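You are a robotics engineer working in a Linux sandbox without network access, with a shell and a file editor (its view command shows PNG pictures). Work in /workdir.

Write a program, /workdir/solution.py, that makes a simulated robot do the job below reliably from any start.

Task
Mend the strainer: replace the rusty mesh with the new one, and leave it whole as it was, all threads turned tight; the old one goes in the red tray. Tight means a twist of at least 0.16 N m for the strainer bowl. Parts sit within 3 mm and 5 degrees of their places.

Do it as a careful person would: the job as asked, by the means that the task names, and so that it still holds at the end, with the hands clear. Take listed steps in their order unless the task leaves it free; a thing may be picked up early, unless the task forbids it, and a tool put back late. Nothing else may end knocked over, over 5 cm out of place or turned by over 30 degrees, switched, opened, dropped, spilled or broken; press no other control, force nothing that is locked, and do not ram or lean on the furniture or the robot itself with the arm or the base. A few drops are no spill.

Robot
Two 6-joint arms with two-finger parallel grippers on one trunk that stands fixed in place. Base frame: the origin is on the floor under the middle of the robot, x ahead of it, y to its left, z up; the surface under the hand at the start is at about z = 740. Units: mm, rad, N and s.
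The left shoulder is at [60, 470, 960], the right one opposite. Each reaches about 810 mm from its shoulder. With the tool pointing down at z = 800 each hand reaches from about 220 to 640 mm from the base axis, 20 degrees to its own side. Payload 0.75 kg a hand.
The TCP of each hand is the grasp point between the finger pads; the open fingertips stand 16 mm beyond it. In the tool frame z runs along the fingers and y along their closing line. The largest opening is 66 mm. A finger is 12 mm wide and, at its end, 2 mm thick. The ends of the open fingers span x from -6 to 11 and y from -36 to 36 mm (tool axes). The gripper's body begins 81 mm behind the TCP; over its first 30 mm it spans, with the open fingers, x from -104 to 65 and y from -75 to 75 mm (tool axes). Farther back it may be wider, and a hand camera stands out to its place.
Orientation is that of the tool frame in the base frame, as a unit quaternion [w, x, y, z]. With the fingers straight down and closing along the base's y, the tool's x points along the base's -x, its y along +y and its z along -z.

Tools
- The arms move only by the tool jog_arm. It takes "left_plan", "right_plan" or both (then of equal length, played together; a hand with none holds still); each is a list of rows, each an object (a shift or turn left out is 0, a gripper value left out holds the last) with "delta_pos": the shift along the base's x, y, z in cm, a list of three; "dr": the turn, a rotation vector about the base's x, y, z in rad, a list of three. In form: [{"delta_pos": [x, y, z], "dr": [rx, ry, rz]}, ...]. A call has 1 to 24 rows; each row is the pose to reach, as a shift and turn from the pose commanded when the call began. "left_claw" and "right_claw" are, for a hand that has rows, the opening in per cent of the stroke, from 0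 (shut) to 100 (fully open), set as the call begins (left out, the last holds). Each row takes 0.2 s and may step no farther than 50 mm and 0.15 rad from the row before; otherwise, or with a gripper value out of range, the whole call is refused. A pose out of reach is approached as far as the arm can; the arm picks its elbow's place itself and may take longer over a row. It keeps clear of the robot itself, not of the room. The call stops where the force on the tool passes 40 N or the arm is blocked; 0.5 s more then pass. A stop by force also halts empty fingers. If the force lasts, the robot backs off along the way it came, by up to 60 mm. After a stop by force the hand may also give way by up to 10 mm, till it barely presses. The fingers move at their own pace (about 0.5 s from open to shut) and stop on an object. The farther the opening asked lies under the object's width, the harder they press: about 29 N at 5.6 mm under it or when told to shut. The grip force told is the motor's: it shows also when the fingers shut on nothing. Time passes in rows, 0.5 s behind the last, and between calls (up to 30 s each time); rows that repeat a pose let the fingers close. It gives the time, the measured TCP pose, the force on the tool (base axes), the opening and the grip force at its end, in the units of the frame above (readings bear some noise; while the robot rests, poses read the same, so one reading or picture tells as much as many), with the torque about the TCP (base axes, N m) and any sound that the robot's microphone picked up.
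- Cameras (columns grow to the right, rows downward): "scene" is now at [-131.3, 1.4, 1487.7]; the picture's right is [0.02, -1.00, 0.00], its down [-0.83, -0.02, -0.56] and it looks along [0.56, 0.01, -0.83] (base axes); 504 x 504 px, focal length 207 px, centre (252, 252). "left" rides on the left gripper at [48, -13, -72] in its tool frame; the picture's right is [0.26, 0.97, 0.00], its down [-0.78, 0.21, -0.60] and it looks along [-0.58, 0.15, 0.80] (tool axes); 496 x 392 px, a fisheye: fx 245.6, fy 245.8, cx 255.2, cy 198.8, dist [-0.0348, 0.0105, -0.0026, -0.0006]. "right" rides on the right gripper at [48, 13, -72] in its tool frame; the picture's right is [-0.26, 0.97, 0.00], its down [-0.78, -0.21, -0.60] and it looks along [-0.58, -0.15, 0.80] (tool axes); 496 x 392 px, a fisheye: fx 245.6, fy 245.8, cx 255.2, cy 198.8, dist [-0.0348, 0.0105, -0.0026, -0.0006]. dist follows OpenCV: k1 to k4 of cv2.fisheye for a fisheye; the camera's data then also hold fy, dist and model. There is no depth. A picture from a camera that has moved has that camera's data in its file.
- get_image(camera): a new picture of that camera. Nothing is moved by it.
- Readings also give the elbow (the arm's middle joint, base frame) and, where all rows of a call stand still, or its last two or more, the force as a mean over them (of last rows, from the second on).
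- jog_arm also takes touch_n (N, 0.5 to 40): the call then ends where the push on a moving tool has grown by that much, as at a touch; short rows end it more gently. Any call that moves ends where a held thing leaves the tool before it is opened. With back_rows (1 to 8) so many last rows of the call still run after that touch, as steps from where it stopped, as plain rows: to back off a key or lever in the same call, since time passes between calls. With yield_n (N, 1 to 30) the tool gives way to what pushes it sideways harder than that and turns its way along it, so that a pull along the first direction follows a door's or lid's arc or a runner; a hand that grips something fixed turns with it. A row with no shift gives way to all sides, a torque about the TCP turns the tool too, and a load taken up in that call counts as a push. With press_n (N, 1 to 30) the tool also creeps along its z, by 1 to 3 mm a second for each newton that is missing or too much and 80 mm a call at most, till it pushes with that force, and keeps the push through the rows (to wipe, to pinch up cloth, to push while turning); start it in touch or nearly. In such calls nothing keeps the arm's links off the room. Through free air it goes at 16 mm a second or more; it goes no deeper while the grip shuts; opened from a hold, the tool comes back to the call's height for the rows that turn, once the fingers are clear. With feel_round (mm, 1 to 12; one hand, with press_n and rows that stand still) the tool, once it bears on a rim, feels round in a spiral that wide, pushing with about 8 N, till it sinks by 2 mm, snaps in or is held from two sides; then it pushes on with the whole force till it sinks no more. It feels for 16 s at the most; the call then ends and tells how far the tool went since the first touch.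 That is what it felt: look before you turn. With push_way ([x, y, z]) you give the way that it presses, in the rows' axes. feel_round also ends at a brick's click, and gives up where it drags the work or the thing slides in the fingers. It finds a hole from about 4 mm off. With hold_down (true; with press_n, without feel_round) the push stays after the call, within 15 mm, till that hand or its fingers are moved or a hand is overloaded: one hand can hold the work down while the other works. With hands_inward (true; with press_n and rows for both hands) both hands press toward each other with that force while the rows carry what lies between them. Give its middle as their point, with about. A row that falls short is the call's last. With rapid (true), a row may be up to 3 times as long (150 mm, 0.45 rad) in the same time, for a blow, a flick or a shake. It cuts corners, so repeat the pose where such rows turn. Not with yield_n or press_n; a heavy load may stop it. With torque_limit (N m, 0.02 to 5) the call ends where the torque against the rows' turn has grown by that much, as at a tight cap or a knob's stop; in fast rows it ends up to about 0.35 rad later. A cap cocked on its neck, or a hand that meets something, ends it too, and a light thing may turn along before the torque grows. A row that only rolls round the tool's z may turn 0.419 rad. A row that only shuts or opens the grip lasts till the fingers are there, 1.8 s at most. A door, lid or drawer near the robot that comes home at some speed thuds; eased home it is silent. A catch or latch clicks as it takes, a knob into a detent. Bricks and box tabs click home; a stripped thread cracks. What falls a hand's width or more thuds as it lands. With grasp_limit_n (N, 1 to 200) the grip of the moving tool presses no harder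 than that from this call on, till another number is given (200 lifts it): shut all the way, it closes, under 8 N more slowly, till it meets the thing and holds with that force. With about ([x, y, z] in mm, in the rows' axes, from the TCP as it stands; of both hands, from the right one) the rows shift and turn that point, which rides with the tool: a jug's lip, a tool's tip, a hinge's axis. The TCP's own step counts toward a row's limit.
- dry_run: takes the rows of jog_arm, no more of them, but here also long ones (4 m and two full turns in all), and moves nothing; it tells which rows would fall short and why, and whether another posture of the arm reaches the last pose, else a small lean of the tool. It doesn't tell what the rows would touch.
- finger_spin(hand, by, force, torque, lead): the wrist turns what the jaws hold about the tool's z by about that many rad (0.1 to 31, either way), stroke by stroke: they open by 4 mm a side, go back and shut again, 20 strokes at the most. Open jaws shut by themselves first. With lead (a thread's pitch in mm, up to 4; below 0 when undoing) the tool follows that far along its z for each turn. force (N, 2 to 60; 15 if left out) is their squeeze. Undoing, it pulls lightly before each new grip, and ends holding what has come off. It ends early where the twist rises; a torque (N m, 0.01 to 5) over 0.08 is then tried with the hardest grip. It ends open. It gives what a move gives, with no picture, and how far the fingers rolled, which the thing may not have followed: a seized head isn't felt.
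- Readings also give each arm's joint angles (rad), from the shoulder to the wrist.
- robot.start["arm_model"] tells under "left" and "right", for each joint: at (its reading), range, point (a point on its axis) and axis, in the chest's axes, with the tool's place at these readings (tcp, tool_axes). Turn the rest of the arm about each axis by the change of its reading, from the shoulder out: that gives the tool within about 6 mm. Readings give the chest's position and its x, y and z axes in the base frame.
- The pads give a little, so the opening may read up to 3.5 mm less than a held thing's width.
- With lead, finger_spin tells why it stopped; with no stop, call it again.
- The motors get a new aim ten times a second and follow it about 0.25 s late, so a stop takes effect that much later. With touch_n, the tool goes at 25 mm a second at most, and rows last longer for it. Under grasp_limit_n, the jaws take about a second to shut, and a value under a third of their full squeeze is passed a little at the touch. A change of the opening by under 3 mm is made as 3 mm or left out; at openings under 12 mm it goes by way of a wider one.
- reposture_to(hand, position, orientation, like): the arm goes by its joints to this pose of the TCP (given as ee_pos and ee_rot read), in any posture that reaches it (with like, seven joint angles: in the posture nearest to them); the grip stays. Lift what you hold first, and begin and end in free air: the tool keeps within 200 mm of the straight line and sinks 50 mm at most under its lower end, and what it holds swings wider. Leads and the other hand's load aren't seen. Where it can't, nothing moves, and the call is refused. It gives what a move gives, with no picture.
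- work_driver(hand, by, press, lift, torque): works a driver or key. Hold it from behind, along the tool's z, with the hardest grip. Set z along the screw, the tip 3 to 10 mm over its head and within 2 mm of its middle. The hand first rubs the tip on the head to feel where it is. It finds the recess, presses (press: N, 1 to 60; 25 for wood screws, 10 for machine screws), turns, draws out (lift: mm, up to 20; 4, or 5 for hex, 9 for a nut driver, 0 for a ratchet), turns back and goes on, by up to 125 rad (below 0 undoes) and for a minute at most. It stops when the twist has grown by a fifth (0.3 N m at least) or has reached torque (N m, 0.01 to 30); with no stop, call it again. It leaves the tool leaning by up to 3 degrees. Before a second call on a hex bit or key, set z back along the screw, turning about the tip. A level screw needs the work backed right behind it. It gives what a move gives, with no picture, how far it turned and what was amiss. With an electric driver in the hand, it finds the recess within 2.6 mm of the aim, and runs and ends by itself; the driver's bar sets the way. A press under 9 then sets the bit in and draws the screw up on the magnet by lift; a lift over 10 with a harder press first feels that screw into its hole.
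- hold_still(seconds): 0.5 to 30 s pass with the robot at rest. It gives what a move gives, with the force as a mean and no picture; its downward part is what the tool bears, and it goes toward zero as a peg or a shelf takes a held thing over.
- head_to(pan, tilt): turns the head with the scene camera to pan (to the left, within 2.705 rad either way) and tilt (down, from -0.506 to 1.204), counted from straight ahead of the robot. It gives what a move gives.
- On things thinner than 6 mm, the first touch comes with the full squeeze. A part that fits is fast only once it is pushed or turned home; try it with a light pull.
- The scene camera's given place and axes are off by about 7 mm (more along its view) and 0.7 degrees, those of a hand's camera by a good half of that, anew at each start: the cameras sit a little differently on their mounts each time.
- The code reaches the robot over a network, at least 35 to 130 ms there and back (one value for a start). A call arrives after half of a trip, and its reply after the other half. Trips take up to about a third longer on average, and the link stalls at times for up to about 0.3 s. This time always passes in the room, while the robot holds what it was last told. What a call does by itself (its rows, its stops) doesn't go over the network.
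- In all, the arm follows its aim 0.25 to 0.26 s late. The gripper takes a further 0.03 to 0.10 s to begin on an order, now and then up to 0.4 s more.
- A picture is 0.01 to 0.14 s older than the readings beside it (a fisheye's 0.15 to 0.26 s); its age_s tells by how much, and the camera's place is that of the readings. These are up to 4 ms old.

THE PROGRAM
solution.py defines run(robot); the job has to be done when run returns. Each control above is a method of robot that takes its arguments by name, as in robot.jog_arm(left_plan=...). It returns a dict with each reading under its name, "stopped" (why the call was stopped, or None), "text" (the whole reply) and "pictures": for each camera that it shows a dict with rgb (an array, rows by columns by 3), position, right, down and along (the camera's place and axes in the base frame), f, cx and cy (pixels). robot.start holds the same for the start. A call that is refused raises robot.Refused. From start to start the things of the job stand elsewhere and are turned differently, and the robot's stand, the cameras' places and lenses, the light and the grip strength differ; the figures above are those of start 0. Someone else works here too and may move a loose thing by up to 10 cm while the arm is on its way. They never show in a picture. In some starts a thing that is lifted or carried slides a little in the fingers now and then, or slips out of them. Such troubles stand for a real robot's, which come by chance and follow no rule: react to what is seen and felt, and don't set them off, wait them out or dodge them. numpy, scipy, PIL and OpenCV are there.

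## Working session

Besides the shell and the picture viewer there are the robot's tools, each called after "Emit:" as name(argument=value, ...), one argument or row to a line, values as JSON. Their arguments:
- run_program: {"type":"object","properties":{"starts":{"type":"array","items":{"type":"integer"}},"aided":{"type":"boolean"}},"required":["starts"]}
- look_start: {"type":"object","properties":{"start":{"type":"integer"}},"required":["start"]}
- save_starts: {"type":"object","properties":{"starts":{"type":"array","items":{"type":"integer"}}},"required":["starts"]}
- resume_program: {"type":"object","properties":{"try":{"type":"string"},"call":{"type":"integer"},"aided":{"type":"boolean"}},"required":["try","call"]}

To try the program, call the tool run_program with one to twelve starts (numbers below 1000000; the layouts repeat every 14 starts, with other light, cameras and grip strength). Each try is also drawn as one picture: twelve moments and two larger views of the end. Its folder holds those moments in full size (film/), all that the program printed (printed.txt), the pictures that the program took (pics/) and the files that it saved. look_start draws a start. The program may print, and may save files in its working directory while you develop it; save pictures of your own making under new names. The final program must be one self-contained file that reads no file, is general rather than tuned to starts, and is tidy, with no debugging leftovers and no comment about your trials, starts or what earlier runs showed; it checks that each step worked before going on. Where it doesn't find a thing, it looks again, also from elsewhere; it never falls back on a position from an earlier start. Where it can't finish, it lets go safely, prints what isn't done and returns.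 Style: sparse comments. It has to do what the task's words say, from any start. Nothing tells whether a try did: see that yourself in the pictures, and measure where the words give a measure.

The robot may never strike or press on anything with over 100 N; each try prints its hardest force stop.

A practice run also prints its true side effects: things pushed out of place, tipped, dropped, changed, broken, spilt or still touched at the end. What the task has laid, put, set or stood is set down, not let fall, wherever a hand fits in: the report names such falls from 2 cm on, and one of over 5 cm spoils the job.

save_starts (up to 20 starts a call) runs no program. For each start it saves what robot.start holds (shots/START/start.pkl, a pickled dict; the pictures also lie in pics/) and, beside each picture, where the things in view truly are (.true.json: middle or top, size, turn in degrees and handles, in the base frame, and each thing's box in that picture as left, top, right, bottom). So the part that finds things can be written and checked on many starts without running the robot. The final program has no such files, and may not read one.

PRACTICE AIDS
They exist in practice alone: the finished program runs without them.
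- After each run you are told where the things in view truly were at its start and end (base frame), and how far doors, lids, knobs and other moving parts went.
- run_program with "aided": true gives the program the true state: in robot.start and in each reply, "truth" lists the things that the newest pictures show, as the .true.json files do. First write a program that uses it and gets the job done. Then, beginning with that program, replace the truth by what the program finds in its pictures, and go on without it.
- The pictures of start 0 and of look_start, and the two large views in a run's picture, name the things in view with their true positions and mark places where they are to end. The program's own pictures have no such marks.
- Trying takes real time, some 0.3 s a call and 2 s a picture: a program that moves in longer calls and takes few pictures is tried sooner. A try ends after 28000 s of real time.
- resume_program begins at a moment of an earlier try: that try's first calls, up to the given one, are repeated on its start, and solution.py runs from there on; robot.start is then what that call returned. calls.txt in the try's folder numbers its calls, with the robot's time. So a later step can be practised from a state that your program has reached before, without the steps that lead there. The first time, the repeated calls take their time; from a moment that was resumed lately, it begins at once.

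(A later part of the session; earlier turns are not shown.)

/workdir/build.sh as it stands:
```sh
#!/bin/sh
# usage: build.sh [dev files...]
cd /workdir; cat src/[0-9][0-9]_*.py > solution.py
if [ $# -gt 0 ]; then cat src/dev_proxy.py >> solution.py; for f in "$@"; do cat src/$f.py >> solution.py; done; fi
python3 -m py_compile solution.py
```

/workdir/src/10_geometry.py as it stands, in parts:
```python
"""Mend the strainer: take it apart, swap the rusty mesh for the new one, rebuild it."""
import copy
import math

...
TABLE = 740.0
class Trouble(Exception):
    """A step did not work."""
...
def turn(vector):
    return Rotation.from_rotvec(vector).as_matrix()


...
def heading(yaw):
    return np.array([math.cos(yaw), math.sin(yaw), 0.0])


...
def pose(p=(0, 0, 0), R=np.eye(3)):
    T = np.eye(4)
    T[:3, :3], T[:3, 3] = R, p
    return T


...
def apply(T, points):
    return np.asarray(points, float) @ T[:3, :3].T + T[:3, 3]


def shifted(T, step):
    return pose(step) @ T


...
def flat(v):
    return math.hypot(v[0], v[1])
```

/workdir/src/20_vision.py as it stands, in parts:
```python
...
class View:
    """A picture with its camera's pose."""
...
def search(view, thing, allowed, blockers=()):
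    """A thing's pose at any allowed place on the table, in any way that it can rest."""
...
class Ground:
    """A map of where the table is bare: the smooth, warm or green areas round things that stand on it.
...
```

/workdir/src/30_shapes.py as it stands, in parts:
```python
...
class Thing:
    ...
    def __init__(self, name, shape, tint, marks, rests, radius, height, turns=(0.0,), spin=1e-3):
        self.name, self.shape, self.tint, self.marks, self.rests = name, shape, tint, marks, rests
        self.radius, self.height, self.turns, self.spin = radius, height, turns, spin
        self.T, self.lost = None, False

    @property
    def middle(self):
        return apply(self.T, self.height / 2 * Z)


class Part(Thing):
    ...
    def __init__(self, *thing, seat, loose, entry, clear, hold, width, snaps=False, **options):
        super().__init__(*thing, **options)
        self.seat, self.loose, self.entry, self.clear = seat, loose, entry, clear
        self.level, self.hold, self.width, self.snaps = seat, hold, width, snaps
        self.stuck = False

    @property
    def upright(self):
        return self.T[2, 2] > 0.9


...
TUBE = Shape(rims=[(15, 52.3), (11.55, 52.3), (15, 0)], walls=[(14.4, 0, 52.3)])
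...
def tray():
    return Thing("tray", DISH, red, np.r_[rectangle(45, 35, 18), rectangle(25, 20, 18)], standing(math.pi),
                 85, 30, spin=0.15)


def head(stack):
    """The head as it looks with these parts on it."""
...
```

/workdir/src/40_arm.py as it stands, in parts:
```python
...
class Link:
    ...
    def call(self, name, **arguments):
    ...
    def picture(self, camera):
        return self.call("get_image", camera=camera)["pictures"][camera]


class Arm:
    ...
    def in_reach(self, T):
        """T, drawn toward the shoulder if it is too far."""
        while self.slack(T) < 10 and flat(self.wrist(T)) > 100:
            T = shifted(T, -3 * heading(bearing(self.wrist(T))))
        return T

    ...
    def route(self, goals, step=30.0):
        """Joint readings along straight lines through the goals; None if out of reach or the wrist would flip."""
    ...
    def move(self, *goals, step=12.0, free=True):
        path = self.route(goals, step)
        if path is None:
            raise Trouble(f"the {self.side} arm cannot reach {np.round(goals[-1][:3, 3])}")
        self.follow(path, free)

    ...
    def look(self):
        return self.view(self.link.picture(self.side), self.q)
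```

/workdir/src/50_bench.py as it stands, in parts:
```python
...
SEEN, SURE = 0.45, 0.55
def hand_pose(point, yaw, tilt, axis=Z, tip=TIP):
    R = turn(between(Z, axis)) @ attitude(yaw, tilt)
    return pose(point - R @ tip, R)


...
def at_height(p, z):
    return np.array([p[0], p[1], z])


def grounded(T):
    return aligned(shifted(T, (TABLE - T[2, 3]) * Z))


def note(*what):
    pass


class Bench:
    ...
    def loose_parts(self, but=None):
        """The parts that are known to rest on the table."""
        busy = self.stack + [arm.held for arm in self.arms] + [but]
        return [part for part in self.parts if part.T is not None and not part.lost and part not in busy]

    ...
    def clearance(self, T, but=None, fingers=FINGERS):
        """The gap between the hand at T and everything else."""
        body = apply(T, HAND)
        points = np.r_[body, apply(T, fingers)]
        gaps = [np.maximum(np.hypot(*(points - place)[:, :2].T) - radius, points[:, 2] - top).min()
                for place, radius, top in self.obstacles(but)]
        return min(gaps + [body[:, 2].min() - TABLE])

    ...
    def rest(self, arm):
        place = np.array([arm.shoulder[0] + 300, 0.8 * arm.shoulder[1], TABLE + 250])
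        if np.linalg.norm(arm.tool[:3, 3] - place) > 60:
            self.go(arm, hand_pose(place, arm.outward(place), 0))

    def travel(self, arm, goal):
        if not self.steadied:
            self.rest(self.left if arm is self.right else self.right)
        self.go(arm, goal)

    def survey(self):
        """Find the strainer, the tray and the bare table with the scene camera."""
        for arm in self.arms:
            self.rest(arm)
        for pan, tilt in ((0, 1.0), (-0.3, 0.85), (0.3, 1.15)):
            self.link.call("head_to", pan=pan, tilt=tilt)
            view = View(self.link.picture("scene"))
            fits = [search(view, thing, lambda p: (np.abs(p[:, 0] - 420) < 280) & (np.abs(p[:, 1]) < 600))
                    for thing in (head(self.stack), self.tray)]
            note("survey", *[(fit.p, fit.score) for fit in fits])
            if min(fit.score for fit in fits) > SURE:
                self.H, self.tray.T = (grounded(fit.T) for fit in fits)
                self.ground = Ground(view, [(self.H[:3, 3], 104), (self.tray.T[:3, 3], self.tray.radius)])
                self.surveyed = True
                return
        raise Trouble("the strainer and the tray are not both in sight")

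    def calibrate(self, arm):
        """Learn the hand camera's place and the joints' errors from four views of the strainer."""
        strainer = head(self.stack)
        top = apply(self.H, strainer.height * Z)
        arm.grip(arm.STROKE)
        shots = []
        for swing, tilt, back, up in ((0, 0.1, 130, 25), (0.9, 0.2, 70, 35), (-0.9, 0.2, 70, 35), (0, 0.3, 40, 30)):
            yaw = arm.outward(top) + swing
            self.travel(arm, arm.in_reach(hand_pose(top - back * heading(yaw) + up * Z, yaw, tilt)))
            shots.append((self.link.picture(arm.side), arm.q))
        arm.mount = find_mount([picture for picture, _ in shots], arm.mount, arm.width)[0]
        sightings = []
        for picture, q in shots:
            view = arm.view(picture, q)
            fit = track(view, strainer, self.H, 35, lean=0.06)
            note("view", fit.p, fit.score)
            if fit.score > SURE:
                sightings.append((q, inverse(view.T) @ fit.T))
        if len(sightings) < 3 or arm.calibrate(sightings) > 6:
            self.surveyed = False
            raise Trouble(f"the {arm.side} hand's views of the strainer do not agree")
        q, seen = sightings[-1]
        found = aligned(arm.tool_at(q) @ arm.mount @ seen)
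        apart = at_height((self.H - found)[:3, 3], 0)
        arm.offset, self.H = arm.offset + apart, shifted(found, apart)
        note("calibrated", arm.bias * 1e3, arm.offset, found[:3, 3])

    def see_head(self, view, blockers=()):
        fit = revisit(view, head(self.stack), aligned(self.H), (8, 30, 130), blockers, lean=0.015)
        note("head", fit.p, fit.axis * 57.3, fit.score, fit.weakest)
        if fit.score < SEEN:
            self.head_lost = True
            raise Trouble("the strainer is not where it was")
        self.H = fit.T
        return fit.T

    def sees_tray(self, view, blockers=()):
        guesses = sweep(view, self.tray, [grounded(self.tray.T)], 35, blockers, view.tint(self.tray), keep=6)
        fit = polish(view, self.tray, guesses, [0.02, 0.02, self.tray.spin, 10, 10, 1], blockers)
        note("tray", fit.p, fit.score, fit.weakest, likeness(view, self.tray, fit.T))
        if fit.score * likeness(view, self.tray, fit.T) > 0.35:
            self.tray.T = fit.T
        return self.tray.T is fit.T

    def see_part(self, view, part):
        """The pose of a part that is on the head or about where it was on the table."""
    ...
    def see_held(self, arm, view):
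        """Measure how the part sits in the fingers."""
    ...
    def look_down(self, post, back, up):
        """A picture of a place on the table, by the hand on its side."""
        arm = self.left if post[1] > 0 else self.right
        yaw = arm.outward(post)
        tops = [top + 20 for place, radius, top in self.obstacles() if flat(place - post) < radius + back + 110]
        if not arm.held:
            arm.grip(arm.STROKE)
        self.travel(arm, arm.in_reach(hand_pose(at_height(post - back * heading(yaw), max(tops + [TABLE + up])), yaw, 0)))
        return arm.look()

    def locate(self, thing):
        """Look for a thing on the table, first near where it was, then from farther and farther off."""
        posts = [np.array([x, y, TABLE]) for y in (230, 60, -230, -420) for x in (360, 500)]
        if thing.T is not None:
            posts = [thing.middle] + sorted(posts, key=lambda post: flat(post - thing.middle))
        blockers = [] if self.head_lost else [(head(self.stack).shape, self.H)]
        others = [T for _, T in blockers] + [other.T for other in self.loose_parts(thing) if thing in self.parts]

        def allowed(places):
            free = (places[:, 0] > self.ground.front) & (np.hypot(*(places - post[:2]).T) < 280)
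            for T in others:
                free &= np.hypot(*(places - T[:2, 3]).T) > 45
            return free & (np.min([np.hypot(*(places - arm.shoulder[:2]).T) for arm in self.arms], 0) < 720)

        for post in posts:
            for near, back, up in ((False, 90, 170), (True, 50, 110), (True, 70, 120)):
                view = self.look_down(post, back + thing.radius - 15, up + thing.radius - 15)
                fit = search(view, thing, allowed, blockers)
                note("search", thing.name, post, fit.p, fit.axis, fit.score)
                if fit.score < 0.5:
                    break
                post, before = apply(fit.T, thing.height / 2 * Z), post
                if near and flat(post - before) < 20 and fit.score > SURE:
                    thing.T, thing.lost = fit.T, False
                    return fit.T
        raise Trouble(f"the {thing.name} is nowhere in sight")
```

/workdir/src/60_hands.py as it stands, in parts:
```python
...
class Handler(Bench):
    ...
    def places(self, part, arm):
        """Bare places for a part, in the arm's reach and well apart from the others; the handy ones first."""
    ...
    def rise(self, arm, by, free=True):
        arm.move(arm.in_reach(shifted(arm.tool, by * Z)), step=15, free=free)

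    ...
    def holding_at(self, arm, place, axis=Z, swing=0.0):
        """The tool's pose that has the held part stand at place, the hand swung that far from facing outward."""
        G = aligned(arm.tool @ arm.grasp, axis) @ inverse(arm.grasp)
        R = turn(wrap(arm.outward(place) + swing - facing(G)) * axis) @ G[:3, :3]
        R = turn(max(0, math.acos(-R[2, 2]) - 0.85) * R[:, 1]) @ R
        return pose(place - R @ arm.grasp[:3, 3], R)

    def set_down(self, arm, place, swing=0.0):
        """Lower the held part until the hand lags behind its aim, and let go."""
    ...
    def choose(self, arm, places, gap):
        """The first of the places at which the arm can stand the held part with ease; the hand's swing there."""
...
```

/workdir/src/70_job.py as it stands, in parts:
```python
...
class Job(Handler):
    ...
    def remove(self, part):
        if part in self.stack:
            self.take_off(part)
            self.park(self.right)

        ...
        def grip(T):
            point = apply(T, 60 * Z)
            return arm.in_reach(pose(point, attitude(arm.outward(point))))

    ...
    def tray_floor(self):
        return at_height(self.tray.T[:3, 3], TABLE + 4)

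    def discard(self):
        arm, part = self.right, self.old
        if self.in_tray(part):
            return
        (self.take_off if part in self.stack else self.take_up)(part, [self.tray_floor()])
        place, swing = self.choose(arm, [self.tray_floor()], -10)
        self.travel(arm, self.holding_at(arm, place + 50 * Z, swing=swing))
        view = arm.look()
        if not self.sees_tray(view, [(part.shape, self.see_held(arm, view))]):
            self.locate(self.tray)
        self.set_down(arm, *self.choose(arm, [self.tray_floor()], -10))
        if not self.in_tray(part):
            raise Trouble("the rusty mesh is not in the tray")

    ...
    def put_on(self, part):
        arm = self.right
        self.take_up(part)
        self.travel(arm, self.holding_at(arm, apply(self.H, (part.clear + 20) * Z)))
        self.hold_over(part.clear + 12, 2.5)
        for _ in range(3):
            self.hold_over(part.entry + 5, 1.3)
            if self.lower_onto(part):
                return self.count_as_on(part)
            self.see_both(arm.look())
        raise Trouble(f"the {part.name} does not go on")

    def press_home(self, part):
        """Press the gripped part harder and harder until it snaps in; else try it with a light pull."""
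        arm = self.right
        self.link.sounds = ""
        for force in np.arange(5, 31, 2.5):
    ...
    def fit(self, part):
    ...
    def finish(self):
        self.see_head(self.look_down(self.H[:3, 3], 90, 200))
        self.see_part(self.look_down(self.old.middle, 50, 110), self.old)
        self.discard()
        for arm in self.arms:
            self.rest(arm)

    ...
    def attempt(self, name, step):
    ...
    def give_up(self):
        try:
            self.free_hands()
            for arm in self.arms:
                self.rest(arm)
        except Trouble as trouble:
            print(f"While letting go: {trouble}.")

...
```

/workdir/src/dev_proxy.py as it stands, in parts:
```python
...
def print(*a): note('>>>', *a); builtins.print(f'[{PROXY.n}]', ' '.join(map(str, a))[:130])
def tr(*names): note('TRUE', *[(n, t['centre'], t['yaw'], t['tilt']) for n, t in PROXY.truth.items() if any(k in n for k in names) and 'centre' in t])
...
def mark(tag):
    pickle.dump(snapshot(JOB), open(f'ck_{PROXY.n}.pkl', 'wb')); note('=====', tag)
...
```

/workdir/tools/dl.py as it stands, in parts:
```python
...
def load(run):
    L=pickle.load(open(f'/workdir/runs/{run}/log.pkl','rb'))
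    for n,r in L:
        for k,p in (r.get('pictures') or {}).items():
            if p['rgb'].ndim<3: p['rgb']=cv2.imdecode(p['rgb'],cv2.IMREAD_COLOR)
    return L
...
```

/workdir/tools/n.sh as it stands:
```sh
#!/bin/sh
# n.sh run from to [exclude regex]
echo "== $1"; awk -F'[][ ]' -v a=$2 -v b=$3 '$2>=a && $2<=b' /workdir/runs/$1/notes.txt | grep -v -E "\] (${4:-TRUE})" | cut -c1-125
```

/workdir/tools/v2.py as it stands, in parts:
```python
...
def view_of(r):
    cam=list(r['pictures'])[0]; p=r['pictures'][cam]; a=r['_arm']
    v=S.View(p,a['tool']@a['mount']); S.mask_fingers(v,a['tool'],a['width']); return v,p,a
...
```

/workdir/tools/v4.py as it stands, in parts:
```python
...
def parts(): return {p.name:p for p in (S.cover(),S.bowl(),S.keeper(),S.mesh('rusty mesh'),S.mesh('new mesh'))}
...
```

View /tmp/m.png

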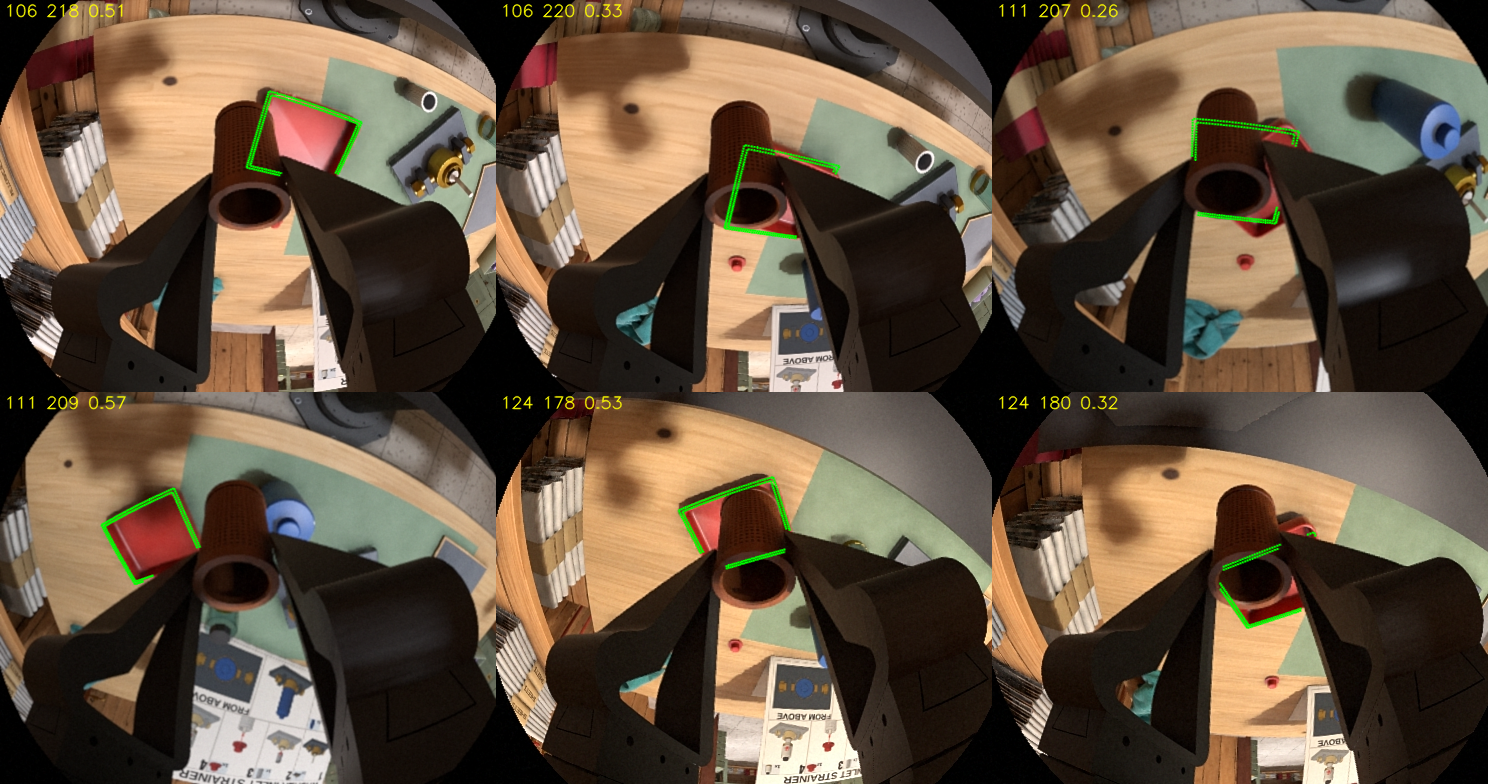

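```bash
cd /workdir && python3 - <<'EOF'
def sub(path, old, new):
    s=open(path).read(); assert s.count(old)==1, (path, old, s.count(old))
    open(path,'w').write(s.replace(old,new))
B='src/50_bench.py'; J='src/70_job.py'
s=open(B).read(); i=s.index('    def survey(self):'); j=s.index('    def calibrate(self, arm):')
s=s[:i]+'''    def scan(self, *things):
        """The scene camera's view, and where it shows these things to stand."""
        for arm in self.arms:
            self.rest(arm)
        for pan, tilt in ((0, 1.0), (-0.3, 0.85), (0.3, 1.15)):
            self.link.call("head_to", pan=pan, tilt=tilt)
            view = View(self.link.picture("scene"))
            fits = [search(view, thing, lambda p: (np.abs(p[:, 0] - 420) < 280) & (np.abs(p[:, 1]) < 600))
                    for thing in things]
            note("survey", *[(fit.p, fit.score) for fit in fits])
            missing = [thing.name for thing, fit in zip(things, fits) if fit.score < SURE]
            if not missing:
                return view, *(grounded(fit.T) for fit in fits)
        raise Trouble(f"the {missing[0]} is nowhere in sight")

    def survey(self):
        """Find the strainer, the tray and the bare table."""
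        view, self.H, self.tray.T = self.scan(head(self.stack), self.tray)
        self.ground = Ground(view, [(self.H[:3, 3], 104), (self.tray.T[:3, 3], self.tray.radius)])
        self.surveyed = True

'''+s[j:]
open(B,'w').write(s)
sub(B,'''        if not arm.held:
            arm.grip(arm.STROKE)
        self.travel(arm, arm.in_reach(hand_pose(at_height(post''','''        arm.grip(arm.STROKE)
        self.travel(arm, arm.in_reach(hand_pose(at_height(post''')
sub(J,'''        place, swing = self.choose(arm, [self.tray_floor()], -10)
        self.travel(arm, self.holding_at(arm, place + 50 * Z, swing=swing))
        view = arm.look()
        if not self.sees_tray(view, [(part.shape, self.see_held(arm, view))]):
            self.locate(self.tray)
        self.set_down(arm, *self.choose(arm, [self.tray_floor()], -10))
''','''        for _ in range(3):
            place, swing = self.choose(arm, [self.tray_floor()], -10)
            self.travel(arm, self.holding_at(arm, place + 50 * Z, swing=swing))
            view = arm.look()
            if self.sees_tray(view, [(part.shape, self.see_held(arm, view))]):
                break
            self.tray.T = self.scan(self.tray)[1]
        else:
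            raise Trouble("the tray is not where it seems to be")
        self.set_down(arm, self.tray_floor(), swing)
''')
EOF
./build.sh none; cat > /tmp/t5.py <<'EOF'
import sys; sys.path.insert(0,'/workdir/tools')
from v4 import *
import re
P=parts()
for run in ('032_start106','032_start111','032_start124'):
    L=pickle.load(open('/workdir/runs/'+run+'/log.pkl','rb')); n=0
    for i in [int(x) for x in re.findall(r'\[(\d+) \d+s\] search tray',open('/workdir/runs/'+run+'/notes.txt').read())][:22]:
        r=L[i][1]; a=r['_arm']; side=a['side']
        if np.hypot(*(a['tool'][:2,3]-a['H'][:2,3]))>230 or n>3: continue
        n+=1; p=r['pictures'][side]; p['rgb']=cv2.imdecode(p['rgb'],cv2.IMREAD_COLOR)
        v,p,a=view_of(r); t0=time.time(); f=S.search(v,S.head([]),lambda q:np.hypot(*(q-a['tool'][:2,3]).T)<280)
        print(run[-3:],i,side,a['held'],'hand-H',np.round(a['tool'][:3,3]-a['H'][:3,3]),'err',np.round(f.p-a['H'][:3,3]),'%.2f'%f.score,'%.1fs'%(time.time()-t0))
    del L
EOF
python3 /tmp/t5.py; grep -h "\] tray" runs/032_start113/notes.txt runs/032_start119/notes.txt; sed -n '/INJECT head/,+8p' runs/032_start108/notes.txt | cut -c1-110
```

```text
106 238 left None hand-H [  1. 213. 257.] err [ 45. 264.   6.] 0.26 6.8s
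106 299 left None hand-H [ -2. 213. 253.] err [-53.  45.   1.] 0.29 7.1s
111 209 right rusty mesh hand-H [-146. -171.  257.] err [-283.   70.    4.] 0.35 6.3s
111 262 right rusty mesh hand-H [-146. -172.  255.] err [-283.   10.   -5.] 0.30 5.8s
124 198 left None hand-H [-30. 213. 253.] err [ 1. 85.  6.] 0.30 6.8s
124 201 left None hand-H [ 89. 194. 259.] err [-1. -2. -3.] 0.78 6.5s
[223 347s] tray [ 431.8 -389.3  741.3] 0.602 0.51 0.992
[206 349s] tray [ 403.6 -363.8  742.4] 0.638 0.498 1
[88 166s] INJECT head [-29.9  74.2   0. ]
[88 166s] ===== taking off the bowl
[91 170s] head [401.5   7.4 740.4] [-0.2  0.4 57.3] 0.752 0.73
[91 170s] align [ 43.6 -43.3 -11.8] 6.18
[93 173s] head [401.7   7.7 739.7] [-0.4  0.3 57.3] 0.713 0.709
[93 173s] align [-4.7  2.3  3.2] 0.857
[95 175s] head [401.8   7.3 739.8] [-0.4  0.5 57.3] 0.724 0.712
[95 175s] align [ 1.7 -0.9  3. ] 0.44
[99 181s] head [400.7   6.7 741.4] [-0.2  0.1 57.3] 0.735 0.705
```

```bash
cd /workdir && python3 - <<'EOF'
def sub(path, old, new):
    s=open(path).read(); assert s.count(old)==1, (path, old, s.count(old))
    open(path,'w').write(s.replace(old,new))
B='src/50_bench.py'; J='src/70_job.py'
s=open(B).read(); i=s.index('    def locate(self, thing):')
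s=s[:i]+'''    def locate_head(self):
        for back, up in ((90, 200), (150, 220), (30, 240)):
            with contextlib.suppress(Trouble):
                self.see_head(self.look_down(self.H[:3, 3], back, up))
                return
        raise Trouble("the strainer is nowhere in sight")

    def locate(self, part):
        """Look for a part on the table, first near where it was, then from farther and farther off."""
        posts = [np.array([x, y, TABLE]) for y in (230, 60, -230, -420) for x in (360, 500)]
        if part.T is not None:
            posts = [part.middle] + sorted(posts, key=lambda post: flat(post - part.middle))

        def allowed(places):
            free = (places[:, 0] > self.ground.front) & (np.hypot(*(places - post[:2]).T) < 280)
            for other in [self.H] + [other.T for other in self.loose_parts(part)]:
                free &= np.hypot(*(places - other[:2, 3]).T) > 45
            return free & (np.min([np.hypot(*(places - arm.shoulder[:2]).T) for arm in self.arms], 0) < 720)

        for post in posts:
            for back, up in ((90, 170), (50, 110), (70, 120)):
                fit = search(self.look_down(post, back, up), part, allowed, [(head(self.stack).shape, self.H)])
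                note("search", part.name, post, fit.p, fit.axis, fit.score)
                if fit.score < 0.5:
                    break
                post, before = apply(fit.T, part.height / 2 * Z), post
                if up < 170 and flat(post - before) < 20 and fit.score > SURE:
                    part.T, part.lost = fit.T, False
                    return
        raise Trouble(f"the {part.name} is nowhere in sight")
'''
open(B,'w').write(s)
sub(B,'''        if fit.score < SEEN:
            self.head_lost = True
            raise''','''        self.head_lost = fit.score < SEEN
        if self.head_lost:
            raise''')
sub('src/10_geometry.py','import copy\n','import contextlib\nimport copy\n')
sub(J,'''            strainer = head(self.stack)
            strainer.T = self.H
            self.H, self.head_lost = self.locate(strainer), False
''','''            self.locate_head()
''')
sub(J,'''        self.see_part(self.look_down(self.old.middle, 50, 110), self.old)
''','''        view = self.look_down(self.old.middle, 50, 110)
        if not self.sees_tray(view, [(TUBE, self.see_part(view, self.old))]):
            self.tray.T = self.scan(self.tray)[1]
''')
sub('src/30_shapes.py','''        self.T, self.lost = None, False

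    @property
    def middle(self):
        return apply(self.T, self.height / 2 * Z)
''','''        self.T = None
''')
sub('src/30_shapes.py','''        self.stuck = False

    @property
    def upright(self):
        return self.T[2, 2] > 0.9
''','''        self.lost = self.stuck = False

    @property
    def upright(self):
        return self.T[2, 2] > 0.9

    @property
    def middle(self):
        return apply(self.T, self.height / 2 * Z)
''')
EOF
cat > src/x3.py <<'EOF'
def body(job):
    steps = job.steps()
    rng = np.random.default_rng(int(abs(job.link.readings['right_ee_pos'][0]) * 10))
    plain, todo = job.set_down, [['cover', 'keeper'], ['bowl', 'rusty mesh'], ['bowl', 'keeper'], ['cover', 'rusty mesh']][rng.integers(4)]
    def set_down(arm, place, swing=0.0):
        part = arm.held
        if part.name not in todo: return plain(arm, place, swing)
        todo.remove(part.name)
        if part is job.old: place, swing = job.choose(arm, job.places(part, arm), 12)
        G = job.holding_at(arm, place + 45 * Z, swing=swing); job.travel(arm, G)
        for _ in range(20):
            way = heading(rng.uniform(-math.pi, math.pi)); K = pose(G[:3, 3], turn(0.65 * way) @ G[:3, :3])
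            if arm.route([K]) and job.clearance(K, part) > 10: arm.move(K); break
        arm.grip(arm.STROKE); job.rise(arm, 60); arm.grip(0); arm.look(); note('INJECT drop', part.name); tr(part.name)
        arm.grasp = shifted(arm.grasp, 60 * Z)
        raise Trouble('INJECTED DROP')
    Job.set_down = lambda s, *a: set_down(*a)
    for k in range(getattr(job, 'done', 0), len(steps)):
        job.done = k; name = steps[k][0]
        if 'tray' in name and rng.random() < 0.5:
            d = 80 * heading(rng.uniform(-1.8, 1.8)); job.tray.T = shifted(job.tray.T, d); note('INJECT tray', d)
        mark(name)
        if not job.attempt(*steps[k]): job.give_up(); print('NOT DONE', name); return
    job.done = len(steps); mark('end')
EOF
./build.sh x3; cp -r src keep/src_033
```

```text
(no output)
```

Emit:
run_program(
  starts=[140,142,144,145,147,149,151,152],
  aided=true,
)

```text
start 140: the program ran to its end; ended at 317 s after 200 calls; force stops 0; side effects: none; picture: runs/033_start140/film.png
truly, at the start (base frame, mm): strainer head middle [438.0, -96.0, 799.0], turned -75.0 degrees; new mesh middle [422.0, 277.0, 774.0], turned 112.0 degrees; strainer cover middle [438.0, -96.0, 856.0], turned -75.0 degrees; scrap top [426.0, -339.0, 744.0], turned -69.0 degrees; red tray middle [426.0, -339.0, 755.0], turned -69.0 degrees; strainer board middle [460.0, 267.0, 744.0], turned -100.0 degrees
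truly, at the end (base frame, mm): strainer head middle [438.0, -96.0, 799.0], turned -75.0 degrees; new mesh middle [356.0, 55.0, 766.0], turned 85.0 degrees; strainer cover middle [438.0, -96.0, 857.0], turned -74.0 degrees; scrap top [426.0, -339.0, 744.0], turned -69.0 degrees; red tray middle [426.0, -339.0, 755.0], turned -69.0 degrees; strainer board middle [460.0, 267.0, 744.0], turned -100.0 degrees; purple towel middle [661.0, 518.0, 768.0], its own corners [[627.0, 557.0, 775.0], [599.0, 487.0, 803.0], [750.0, 462.0, 786.0], [752.0, 582.0, 757.0]], 19% lying open; green linen box middle [660.0, 520.0, 775.0], turned -90.0 degrees; banded pack of pillowcases middle [428.0, -786.0, 967.0], turned 179.0 degrees; banded pack of pillowcases middle [428.0, -786.0, 932.0], turned -178.0 degrees; banded pack of pillowcases middle [427.0, -786.0, 897.0], turned -178.0 degrees
[66] While taking off the cover: the right arm was stopped: stopped in row 9 (right hand): the held thing left the tool; the commanded 
[84] While taking off the cover: the cover does not come off.
[117] While taking off the cover: the cover does not come off.
[155] While taking off the cover: the cover does not come off.
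[192] While taking off the cover: the cover does not come off.
[200] NOT DONE taking off the cover

start 142: the program ran to its end; ended at 492 s after 290 calls; force stops 0; side effects: none; picture: runs/033_start142/film.png
truly, at the start (base frame, mm): strainer head middle [384.0, -101.0, 799.0], turned -143.0 degrees; new mesh middle [358.0, 219.0, 774.0], turned 162.0 degrees; strainer cover middle [384.0, -101.0, 856.0], turned -143.0 degrees; scrap top [376.0, -346.0, 744.0], turned -76.0 degrees; red tray middle [376.0, -346.0, 755.0], turned -76.0 degrees; strainer board middle [466.0, 267.0, 744.0], turned -88.0 degrees
truly, at the end (base frame, mm): 
[135] While taking off the bowl: the right arm was stopped: stopped in row 6 (right hand): the held thing left the tool; the commanded p
[157] While taking off the bowl: INJECTED DROP.
[199] While taking off the keeper: INJECTED DROP.
[239] While putting on the new mesh: the new mesh is not where it was.
[283] While pressing on the keeper: neither hand can get at the lying keeper.
[285] While pressing on the keeper: neither hand can get at the lying keeper.
[287] While pressing on the keeper: neither hand can get at the lying keeper.
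[289] While pressing on the keeper: neither hand can get at the lying keeper.
[289] While pressing on the keeper: neither hand can get at the lying keeper.
[290] NOT DONE pressing on the keeper

start 144: the program ran to its end; ended at 591 s after 404 calls; force stops 0; side effects: none; picture: runs/033_start144/film.png
truly, at the start (base frame, mm): strainer head middle [382.0, -98.0, 799.0], turned -92.0 degrees; new mesh middle [252.0, 197.0, 774.0], turned 95.0 degrees; strainer cover middle [382.0, -98.0, 856.0], turned -92.0 degrees; scrap top [266.0, -345.0, 744.0], turned -82.0 degrees; strainer board middle [291.0, 231.0, 744.0], turned -72.0 degrees; leaflet middle [648.0, 69.0, 873.0], turned -109.0 degrees; red tray middle [266.0, -345.0, 755.0], turned -82.0 degrees
truly, at the end (base frame, mm): strainer head middle [382.0, -100.0, 799.0], turned -92.0 degrees; new mesh middle [382.0, -99.0, 824.0], turned 69.0 degrees; strainer cover middle [382.0, -100.0, 856.0], turned -93.0 degrees; rusty mesh middle [267.0, -347.0, 770.0], turned -109.0 degrees; scrap top [266.0, -345.0, 744.0], turned -82.0 degrees; red tray middle [266.0, -345.0, 755.0], turned -82.0 degrees; strainer board middle [291.0, 231.0, 744.0], turned -72.0 degrees; purple towel middle [511.0, 518.0, 768.0], its own corners [[477.0, 557.0, 775.0], [449.0, 487.0, 803.0], [600.0, 462.0, 786.0], [602.0, 582.0, 757.0]], 19% lying open; green linen box middle [510.0, 520.0, 775.0], turned -90.0 degrees; banded pack of pillowcases middle [278.0, -786.0, 967.0], turned 179.0 degrees; banded pack of pillowcases middle [278.0, -786.0, 932.0], turned -178.0 degrees; teal t-shirt middle [690.0, -513.0, 770.0], its own corners (two of the hem, then the upper outer ends) [[636.0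, -529.0, 741.0], [648.0, -467.0, 741.0], [672.0, -417.0, 741.0], [735.0, -531.0, 741.0]], the middle of its top edge [678.0, -462.0, 773.0], 21% lying open; banded pack of pillowcases middle [277.0, -786.0, 897.0], turned -178.0 degrees; leaflet middle [648.0, 69.0, 873.0], turned -109.0 degrees
[133] While taking off the bowl: INJECTED DROP.
[164] While taking off the keeper: INJECTED DROP.

start 145: the program ran to its end; ended at 673 s after 469 calls; force stops 0; side effects: none; picture: runs/033_start145/film.png
truly, at the start (base frame, mm): strainer head middle [359.0, -150.0, 799.0], turned -45.0 degrees; new mesh middle [373.0, 214.0, 774.0], turned 71.0 degrees; strainer cover middle [359.0, -150.0, 856.0], turned -45.0 degrees; scrap top [403.0, -370.0, 744.0], turned -100.0 degrees; red tray middle [403.0, -370.0, 755.0], turned -100.0 degrees; strainer board middle [462.0, 190.0, 744.0], turned -80.0 degrees
truly, at the end (base frame, mm): strainer head middle [359.0, -152.0, 799.0], turned -46.0 degrees; new mesh middle [359.0, -151.0, 824.0], turned 115.0 degrees; strainer cover middle [359.0, -152.0, 856.0], turned -45.0 degrees; rusty mesh middle [402.0, -371.0, 770.0], turned -80.0 degrees; scrap top [403.0, -370.0, 744.0], turned -100.0 degrees; red tray middle [403.0, -370.0, 755.0], turned -100.0 degrees; strainer board middle [462.0, 190.0, 744.0], turned -80.0 degrees; purple towel middle [611.0, 468.0, 768.0], its own corners [[577.0, 507.0, 775.0], [549.0, 437.0, 803.0], [700.0, 412.0, 786.0], [702.0, 532.0, 757.0]], 19% lying open; green linen box middle [610.0, 470.0, 775.0], turned -90.0 degrees
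[137] While taking off the bowl: INJECTED DROP.
[194] While putting the rusty mesh in the tray: INJECTED DROP.
[223] While putting the rusty mesh in the tray: the right arm cannot reach [ 270. -240.  785.].
[228] While putting the rusty mesh in the tray: the right arm cannot reach [ 270. -241.  785.].

start 147: the program ran to its end; ended at 569 s after 298 calls; force stops 0; side effects: none; picture: runs/033_start147/film.png
truly, at the start (base frame, mm): strainer head middle [493.0, -66.0, 799.0], turned -149.0 degrees; new mesh middle [424.0, 264.0, 774.0], turned -14.0 degrees; strainer cover middle [493.0, -66.0, 856.0], turned -149.0 degrees; scrap top [384.0, -363.0, 744.0], turned -111.0 degrees; strainer board middle [476.0, 253.0, 744.0], turned -75.0 degrees; red tray middle [384.0, -363.0, 755.0], turned -111.0 degrees; leaflet middle [753.0, 28.0, 873.0], turned -88.0 degrees
truly, at the end (base frame, mm): strainer head middle [489.0, -68.0, 799.0], turned -148.0 degrees; new mesh middle [352.0, 15.0, 766.0], turned -42.0 degrees; mesh keeper middle [489.0, -68.0, 859.0], turned -148.0 degrees; strainer bowl middle [372.0, -168.0, 786.0], turned 54.0 degrees; strainer cover middle [564.0, -222.0, 798.0], turned -164.0 degrees; rusty mesh middle [489.0, -67.0, 824.0], turned -148.0 degrees; scrap top [384.0, -363.0, 744.0], turned -111.0 degrees; red tray middle [384.0, -363.0, 755.0], turned -111.0 degrees; strainer board middle [476.0, 253.0, 744.0], turned -75.0 degrees; purple towel middle [611.0, 518.0, 768.0], its own corners [[577.0, 557.0, 775.0], [549.0, 487.0, 803.0], [700.0, 462.0, 786.0], [702.0, 582.0, 757.0]], 19% lying open; green linen box middle [610.0, 520.0, 775.0], turned -90.0 degrees; banded pack of pillowcases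 middle [378.0, -786.0, 967.0], turned 179.0 degrees; banded pack of pillowcases middle [378.0, -786.0, 932.0], turned -178.0 degrees; banded pack of pillowcases middle [377.0, -786.0, 897.0], turned -178.0 degrees
[144] While taking off the bowl: INJECTED DROP.
[181] While taking off the bowl: the bowl is nowhere in sight.
[219] While taking off the bowl: the bowl is nowhere in sight.
[257] While taking off the bowl: the bowl is nowhere in sight.
[295] While taking off the bowl: the bowl is nowhere in sight.
[298] NOT DONE taking off the bowl

start 149: the program ran to its end; ended at 453 s after 293 calls; force stops 0; side effects: none; picture: runs/033_start149/film.png
truly, at the start (base frame, mm): strainer head middle [443.0, -48.0, 799.0], turned -118.0 degrees; new mesh middle [411.0, 213.0, 774.0], turned 141.0 degrees; strainer cover middle [443.0, -48.0, 856.0], turned -118.0 degrees; scrap top [453.0, -400.0, 744.0], turned -103.0 degrees; red tray middle [453.0, -400.0, 755.0], turned -103.0 degrees; strainer board middle [524.0, 196.0, 744.0], turned -91.0 degrees
truly, at the end (base frame, mm): strainer head middle [442.0, -49.0, 799.0], turned -118.0 degrees; new mesh middle [335.0, 32.0, 766.0], turned 119.0 degrees; mesh keeper middle [579.0, -280.0, 751.0], turned -140.0 degrees; strainer bowl middle [573.0, -202.0, 786.0], turned 63.0 degrees; strainer cover middle [391.0, -236.0, 769.0], turned -119.0 degrees; rusty mesh middle [442.0, -49.0, 824.0], turned -118.0 degrees; scrap top [453.0, -400.0, 744.0], turned -103.0 degrees; red tray middle [453.0, -400.0, 755.0], turned -103.0 degrees; strainer board middle [524.0, 196.0, 744.0], turned -91.0 degrees; purple towel middle [661.0, 468.0, 768.0], its own corners [[627.0, 507.0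, 775.0], [599.0, 437.0, 803.0], [750.0, 412.0, 786.0], [752.0, 532.0, 757.0]], 19% lying open; green linen box middle [660.0, 470.0, 775.0], turned -90.0 degrees
[70] While taking off the cover: INJECTED DROP.
[167] While taking off the keeper: INJECTED DROP.
[197] While taking off the keeper: the keeper is nowhere in sight.
[228] While taking off the keeper: the keeper is nowhere in sight.
[259] While taking off the keeper: the keeper is nowhere in sight.
[290] While taking off the keeper: the keeper is nowhere in sight.
[293] NOT DONE taking off the keeper

start 151: the program ran to its end; ended at 890 s after 626 calls; force stops 3, the hardest at 40 N; side effects: none; picture: runs/033_start151/film.png
truly, at the start (base frame, mm): strainer head middle [391.0, -60.0, 799.0], turned -116.0 degrees; new mesh middle [356.0, 167.0, 774.0], turned 12.0 degrees; strainer cover middle [391.0, -60.0, 856.0], turned -116.0 degrees; scrap top [290.0, -352.0, 744.0], turned -94.0 degrees; strainer board middle [346.0, 236.0, 744.0], turned -82.0 degrees; red tray middle [290.0, -352.0, 755.0], turned -94.0 degrees; leaflet middle [687.0, -45.0, 873.0], turned -76.0 degrees
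truly, at the end (base frame, mm): strainer head middle [391.0, -66.0, 799.0], turned -119.0 degrees; new mesh middle [390.0, -66.0, 824.0], turned 37.0 degrees; strainer cover middle [391.0, -66.0, 856.0], turned -130.0 degrees; rusty mesh middle [285.0, -367.0, 770.0], turned 111.0 degrees; scrap top [289.0, -369.0, 744.0], turned -102.0 degrees; red tray middle [289.0, -369.0, 755.0], turned -102.0 degrees; strainer board middle [346.0, 236.0, 744.0], turned -82.0 degrees; purple towel middle [561.0, 518.0, 768.0], its own corners [[527.0, 557.0, 775.0], [499.0, 487.0, 803.0], [650.0, 462.0, 786.0], [652.0, 582.0, 757.0]], 19% lying open; green linen box middle [560.0, 520.0, 775.0], turned -90.0 degrees; banded pack of pillowcases middle [328.0, -786.0, 967.0], turned 179.0 degrees; banded pack of pillowcases middle [328.0, -786.0, 932.0], turned -178.0 degrees; banded pack of pillowcases middle [327.0, -786.0, 897.0], turned -178.0 degrees
[150] While taking off the bowl: INJECTED DROP.
[217] While putting the rusty mesh in the tray: INJECTED DROP.
[240] While putting the rusty mesh in the tray: the right arm was stopped: stopped in row 5 (right hand): the force on the tool passed i
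[252] While putting the rusty mesh in the tray: the right arm was stopped: stopped in row 4 (right hand): the force on the tool passed i
[593] While pressing on the cover: the right arm was stopped: stopped in row 3 (right hand): the force on the tool passed its limit at 4

start 152: the program ran to its end; ended at 343 s after 214 calls; force stops 0; side effects: none; picture: runs/033_start152/film.png
truly, at the start (base frame, mm): strainer head middle [305.0, -24.0, 799.0], turned -96.0 degrees; new mesh middle [263.0, 169.0, 774.0], turned 140.0 degrees; strainer cover middle [305.0, -24.0, 856.0], turned -96.0 degrees; scrap top [318.0, -357.0, 744.0], turned -52.0 degrees; strainer board middle [363.0, 239.0, 744.0], turned -88.0 degrees; red tray middle [318.0, -357.0, 755.0], turned -52.0 degrees; leaflet middle [650.0, 8.0, 873.0], turned -84.0 degrees
truly, at the end (base frame, mm): strainer head middle [305.0, -24.0, 799.0], turned -96.0 degrees; new mesh middle [305.0, -24.0, 824.0], turned 134.0 degrees; mesh keeper middle [487.0, -309.0, 751.0], turned -35.0 degrees; strainer bowl middle [297.0, -164.0, 786.0], turned 95.0 degrees; strainer cover middle [448.0, -154.0, 769.0], turned -31.0 degrees; rusty mesh middle [319.0, -357.0, 770.0], turned -132.0 degrees; scrap top [318.0, -357.0, 744.0], turned -52.0 degrees; red tray middle [318.0, -357.0, 755.0], turned -52.0 degrees; strainer board middle [363.0, 239.0, 744.0], turned -88.0 degrees; purple towel middle [511.0, 519.0, 768.0], its own corners [[477.0, 558.0, 775.0], [449.0, 487.0, 803.0], [600.0, 463.0, 786.0], [602.0, 583.0, 757.0]], 19% lying open; green linen box middle [510.0, 520.0, 775.0], turned -90.0 degrees; banded pack of pillowcases middle [278.0, -786.0, 967.0], turned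 179.0 degrees; banded pack of pillowcases middle [278.0, -786.0, 932.0], turned -178.0 degrees; banded pack of pillowcases middle [278.0, -786.0, 897.0], turned -178.0 degrees; teal t-shirt middle [690.0, -513.0, 770.0], its own corners (two of the hem, then the upper outer ends) [[636.0, -529.0, 741.0], [649.0, -466.0, 741.0], [672.0, -417.0, 741.0], [735.0, -530.0, 741.0]], the middle of its top edge [678.0, -462.0, 773.0], 21% lying open
[55] While taking off the cover: INJECTED DROP.
[145] While taking off the keeper: INJECTED DROP.
[211] While pressing on the keeper: neither hand can get at the lying keeper.
[213] While pressing on the keeper: neither hand can get at the lying keeper.
[213] While pressing on the keeper: neither hand can get at the lying keeper.
[213] While pressing on the keeper: neither hand can get at the lying keeper.
[213] While pressing on the keeper: neither hand can get at the lying keeper.
[214] NOT DONE pressing on the keeper
```

```bash
cd /workdir && tools/n.sh 033_start140 58 118 "TRUE|align|bear" | cut -c1-110
```

```text
== 033_start140
[58 118s] head [432.5 -95.7 740.5] [-0.4  0.1 57.3] 0.707 0.685
[60 120s] head [432.  -94.9 740.6] [-0.3 -0.1 57.3] 0.702 0.686
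[62 122s] gripped 20.4
[63 122s] held [ 30.5  -0.1 117.2] [-15.6   0.  -55.1] 0.706
[63 122s] held [ 30.5  -0.1 117.2] [-15.6   0.  -55.1] 0.705
[63 122s] head [432.5 -95.4 740.6] [-0.4  0.1 57.3] 0.709 0.671
[63 122s] rel cover [-0.  -0.  57.9] [0. 0.]
[64 124s] !! {'heard': 'pop'}
[64 124s] pull 3.5 3.82
[65 124s] held [ 32.6  -0.2 116.8] [-16.6   0.1 -54.8] 0.695
[65 124s] head [433.  -95.9 738.8] [-0.7  0.2 57.3] 0.709 0.66
[65 124s] rel cover [ 0.3  0.2 63.4] [ 1.  -0.2]
[66 127s] !! {'stopped': 'stopped in row 9 (right hand): the held thing left the tool; the commanded pose is n
[66 127s] >>> While taking off the cover: the right arm was stopped: stopped in row 9 (right hand): the held t
[69 130s] head [432.3 -95.6 739.2] [-0.4  0.2 57.3] 0.741 0.687
[69 130s] seated [ 0.3 -0.   1.8] 0.79 0.77
[69 130s] grip cover 1 0.28 0
[72 134s] head [432.8 -96.  739.7] [-0.3  0.4 57.3] 0.786 0.759
[74 136s] head [432.5 -95.5 740.3] [-0.3  0.1 57.3] 0.749 0.713
[76 138s] head [432.3 -95.6 740.5] [-0.4  0.1 57.3] 0.692 0.671
[78 140s] gripped 20.4
[79 140s] held [ 32.1  -1.7 116.9] [-16.    0.9 -55. ] 0.693
[79 140s] held [ 32.   -1.7 116.9] [-15.9   0.9 -55. ] 0.694
[79 140s] head [432.6 -96.2 740.4] [-0.7  0.6 57.3] 0.688 0.65
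[79 140s] rel cover [ 0.2 -0.4 59.2] [-0.1  0.3]
[80 141s] pull 3.5 0.63
[81 142s] pull 6 1.94
[82 144s] pull 8.5 5.85
[83 144s] held [ 37.   -1.7 115.5] [-18.6   0.9 -54.2] 0.697
[83 144s] head [429.7 -99.  746.4] [ 1.2  2.1 57.2] 0.597 0.567
[83 144s] rel cover [ 0.4 -0.5 59. ] [-0.2  0.3]
[84 146s] >>> While taking off the cover: the cover does not come off.
[89 153s] steady 140 [72.6 42.6 18.1] 0.75
[97 171s] grip cover 1 0.28 0
[100 175s] head [432.8 -95.9 739.9] [-0.3  0.2 57.3] 0.753 0.731
[102 178s] head [432.5 -95.8 740.4] [-0.3  0.  57.3] 0.675 0.669
[104 179s] head [432.6 -95.5 740.3] [-0.4 -0.1 57.3] 0.684 0.675
[106 181s] head [432.4 -95.8 740.3] [-0.4  0.  57.3] 0.686 0.675
[108 182s] head [432.4 -95.8 740.7] [-0.4  0.  57.3] 0.688 0.686
[110 183s] head [433.1 -96.1 740.5] [-0.5  0.  57.3] 0.694 0.69
[112 186s] gripped 20.3
[113 186s] held [ 32.   -0.6 117.8] [-16.1   0.3 -55. ] 0.716
[113 186s] held [ 32.   -0.6 117.9] [-16.1   0.3 -55. ] 0.716
[113 186s] head [432.5 -95.8 740.4] [-0.3  0.3 57.3] 0.697 0.668
[113 186s] rel cover [ 0.3 -0.2 59. ] [-0.2  0.1]
[114 187s] pull 3.5 3.68
[115 188s] pull 6 7.89
[116 188s] held [ 35.   -0.8 116.9] [-17.7   0.4 -54.5] 0.69
[116 188s] head [430.8 -95.8 748.5] [ 0.7  0.7 57.3] 0.57 0.547
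[116 188s] rel cover [ 1.1 -1.2 58.9] [-0.5  0.7]
[117 191s] >>> While taking off the cover: the cover does not come off.
```

```bash
cd /workdir && tools/n.sh 033_start142 128 160 "align|bear|held|head" | cut -c1-130; tools/n.sh 033_start142 199 215 "align|bear|held|head" | cut -c1-130;  tools/n.sh 033_start147 144 181 "align" | cut -c1-130 | head -8; tools/n.sh 033_start149 167 197 "align" | cut -c1-130 | head -9
```

```text
== 033_start142
[131 235s] gripped 48.4
[132 235s] rel bowl [-1.2  0.6 65.8] [0.1 0.1]
[133 238s] pull 8 6.19
[134 238s] rel bowl [-2.3  0.6 71.7] [ 0.3 -0.3]
[135 240s] !! {'stopped': 'stopped in row 6 (right hand): the held thing left the tool; the commanded pose is now the measure
[135 240s] >>> While taking off the bowl: the right arm was stopped: stopped in row 6 (right hand): the held thing left the t
[140 247s] seated [-1.3 -0.9  2.4] 0.779 0.736
[140 247s] grip bowl 1 0.28 0
[147 256s] gripped 48.8
[148 256s] rel bowl [-1.4  0.9 65.7] [ 0.3 -0.1]
[149 258s] pull 8 5
[150 258s] rel bowl [-0.6  0.4 70.5] [ 0.3 -0.3]
[151 262s] lifted 3.04
[151 262s] park [ 570. -400.  740.] 0 0.75
[157 275s] INJECT drop bowl
[157 275s] TRUE (strainer bowl (550.0 -328.0 765.0) 91 90)
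[157 275s] >>> While taking off the bowl: INJECTED DROP.
== 033_start142
[199 351s] INJECT drop keeper
[199 351s] TRUE (mesh keeper (391.0 84 749.0) -100.0 180)
[199 351s] >>> While taking off the keeper: INJECTED DROP.
[205 363s] search keeper [411.8 100.1 809.5] [397.   83.2 753.2] [ 0.6 -0.7 -0.5] 0.67
[208 366s] search keeper [402.1  77.6 749.3] [397.8  82.8 750.3] [-0.  0.  1.] 0.543
[211 370s] search keeper [397.7  82.9 758.8] [396.6  84.1 754. ] [ 0.7 -0.6 -0.5] 0.646
[211 370s] ===== putting the rusty mesh in the tray
[211 370s] grip rusty mesh 1 0.14 0
== 033_start147
[144 242s] INJECT drop bowl
[144 242s] TRUE (strainer bowl (372.0 -168.0 786.0) 54 0)
[144 242s] >>> While taking off the bowl: INJECTED DROP.
[149 249s] search bowl [ 366.  -164.2  827.1] [544.8 -30.8 740.2] [0. 0. 1.] 0.266
[152 255s] search bowl [ 360. -230.  740.] [ 377.  -165.5  733.1] [-0. -0.  1.] 0.442
[155 261s] search bowl [ 500. -230.  740.] [ 377.2 -190.   738. ] [-0. -0.  1.] 0.411
[159 270s] search bowl [360.  60. 740.] [ 379.5 -167.8  739.5] [0. 0. 1.] 0.598
== 033_start149
[167 274s] INJECT drop keeper
[167 274s] TRUE (mesh keeper (579.0 -280.0 751.0) -140.0 118)
[167 274s] >>> While taking off the keeper: INJECTED DROP.
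[172 282s] search keeper [ 614.4 -280.6  798.2] [ 528.4 -360.9  754.7] [ 0.9  0.  -0.5] 0.279
[175 286s] search keeper [ 500. -230.  740.] [ 481.4 -479.8  754.8] [ 0.3  0.8 -0.5] 0.187
[178 291s] search keeper [ 500. -420.  740.] [ 452.7 -333.   753.3] [ 0.1  0.9 -0.4] 0.217
[181 295s] search keeper [ 360. -230.  740.] [ 420.4 -438.   756. ] [-0.8  0.4 -0.4] 0.225
[184 300s] search keeper [ 360. -420.  740.] [ 540.1 -342.7  755.3] [-0.4 -0.8 -0.5] 0.268
```

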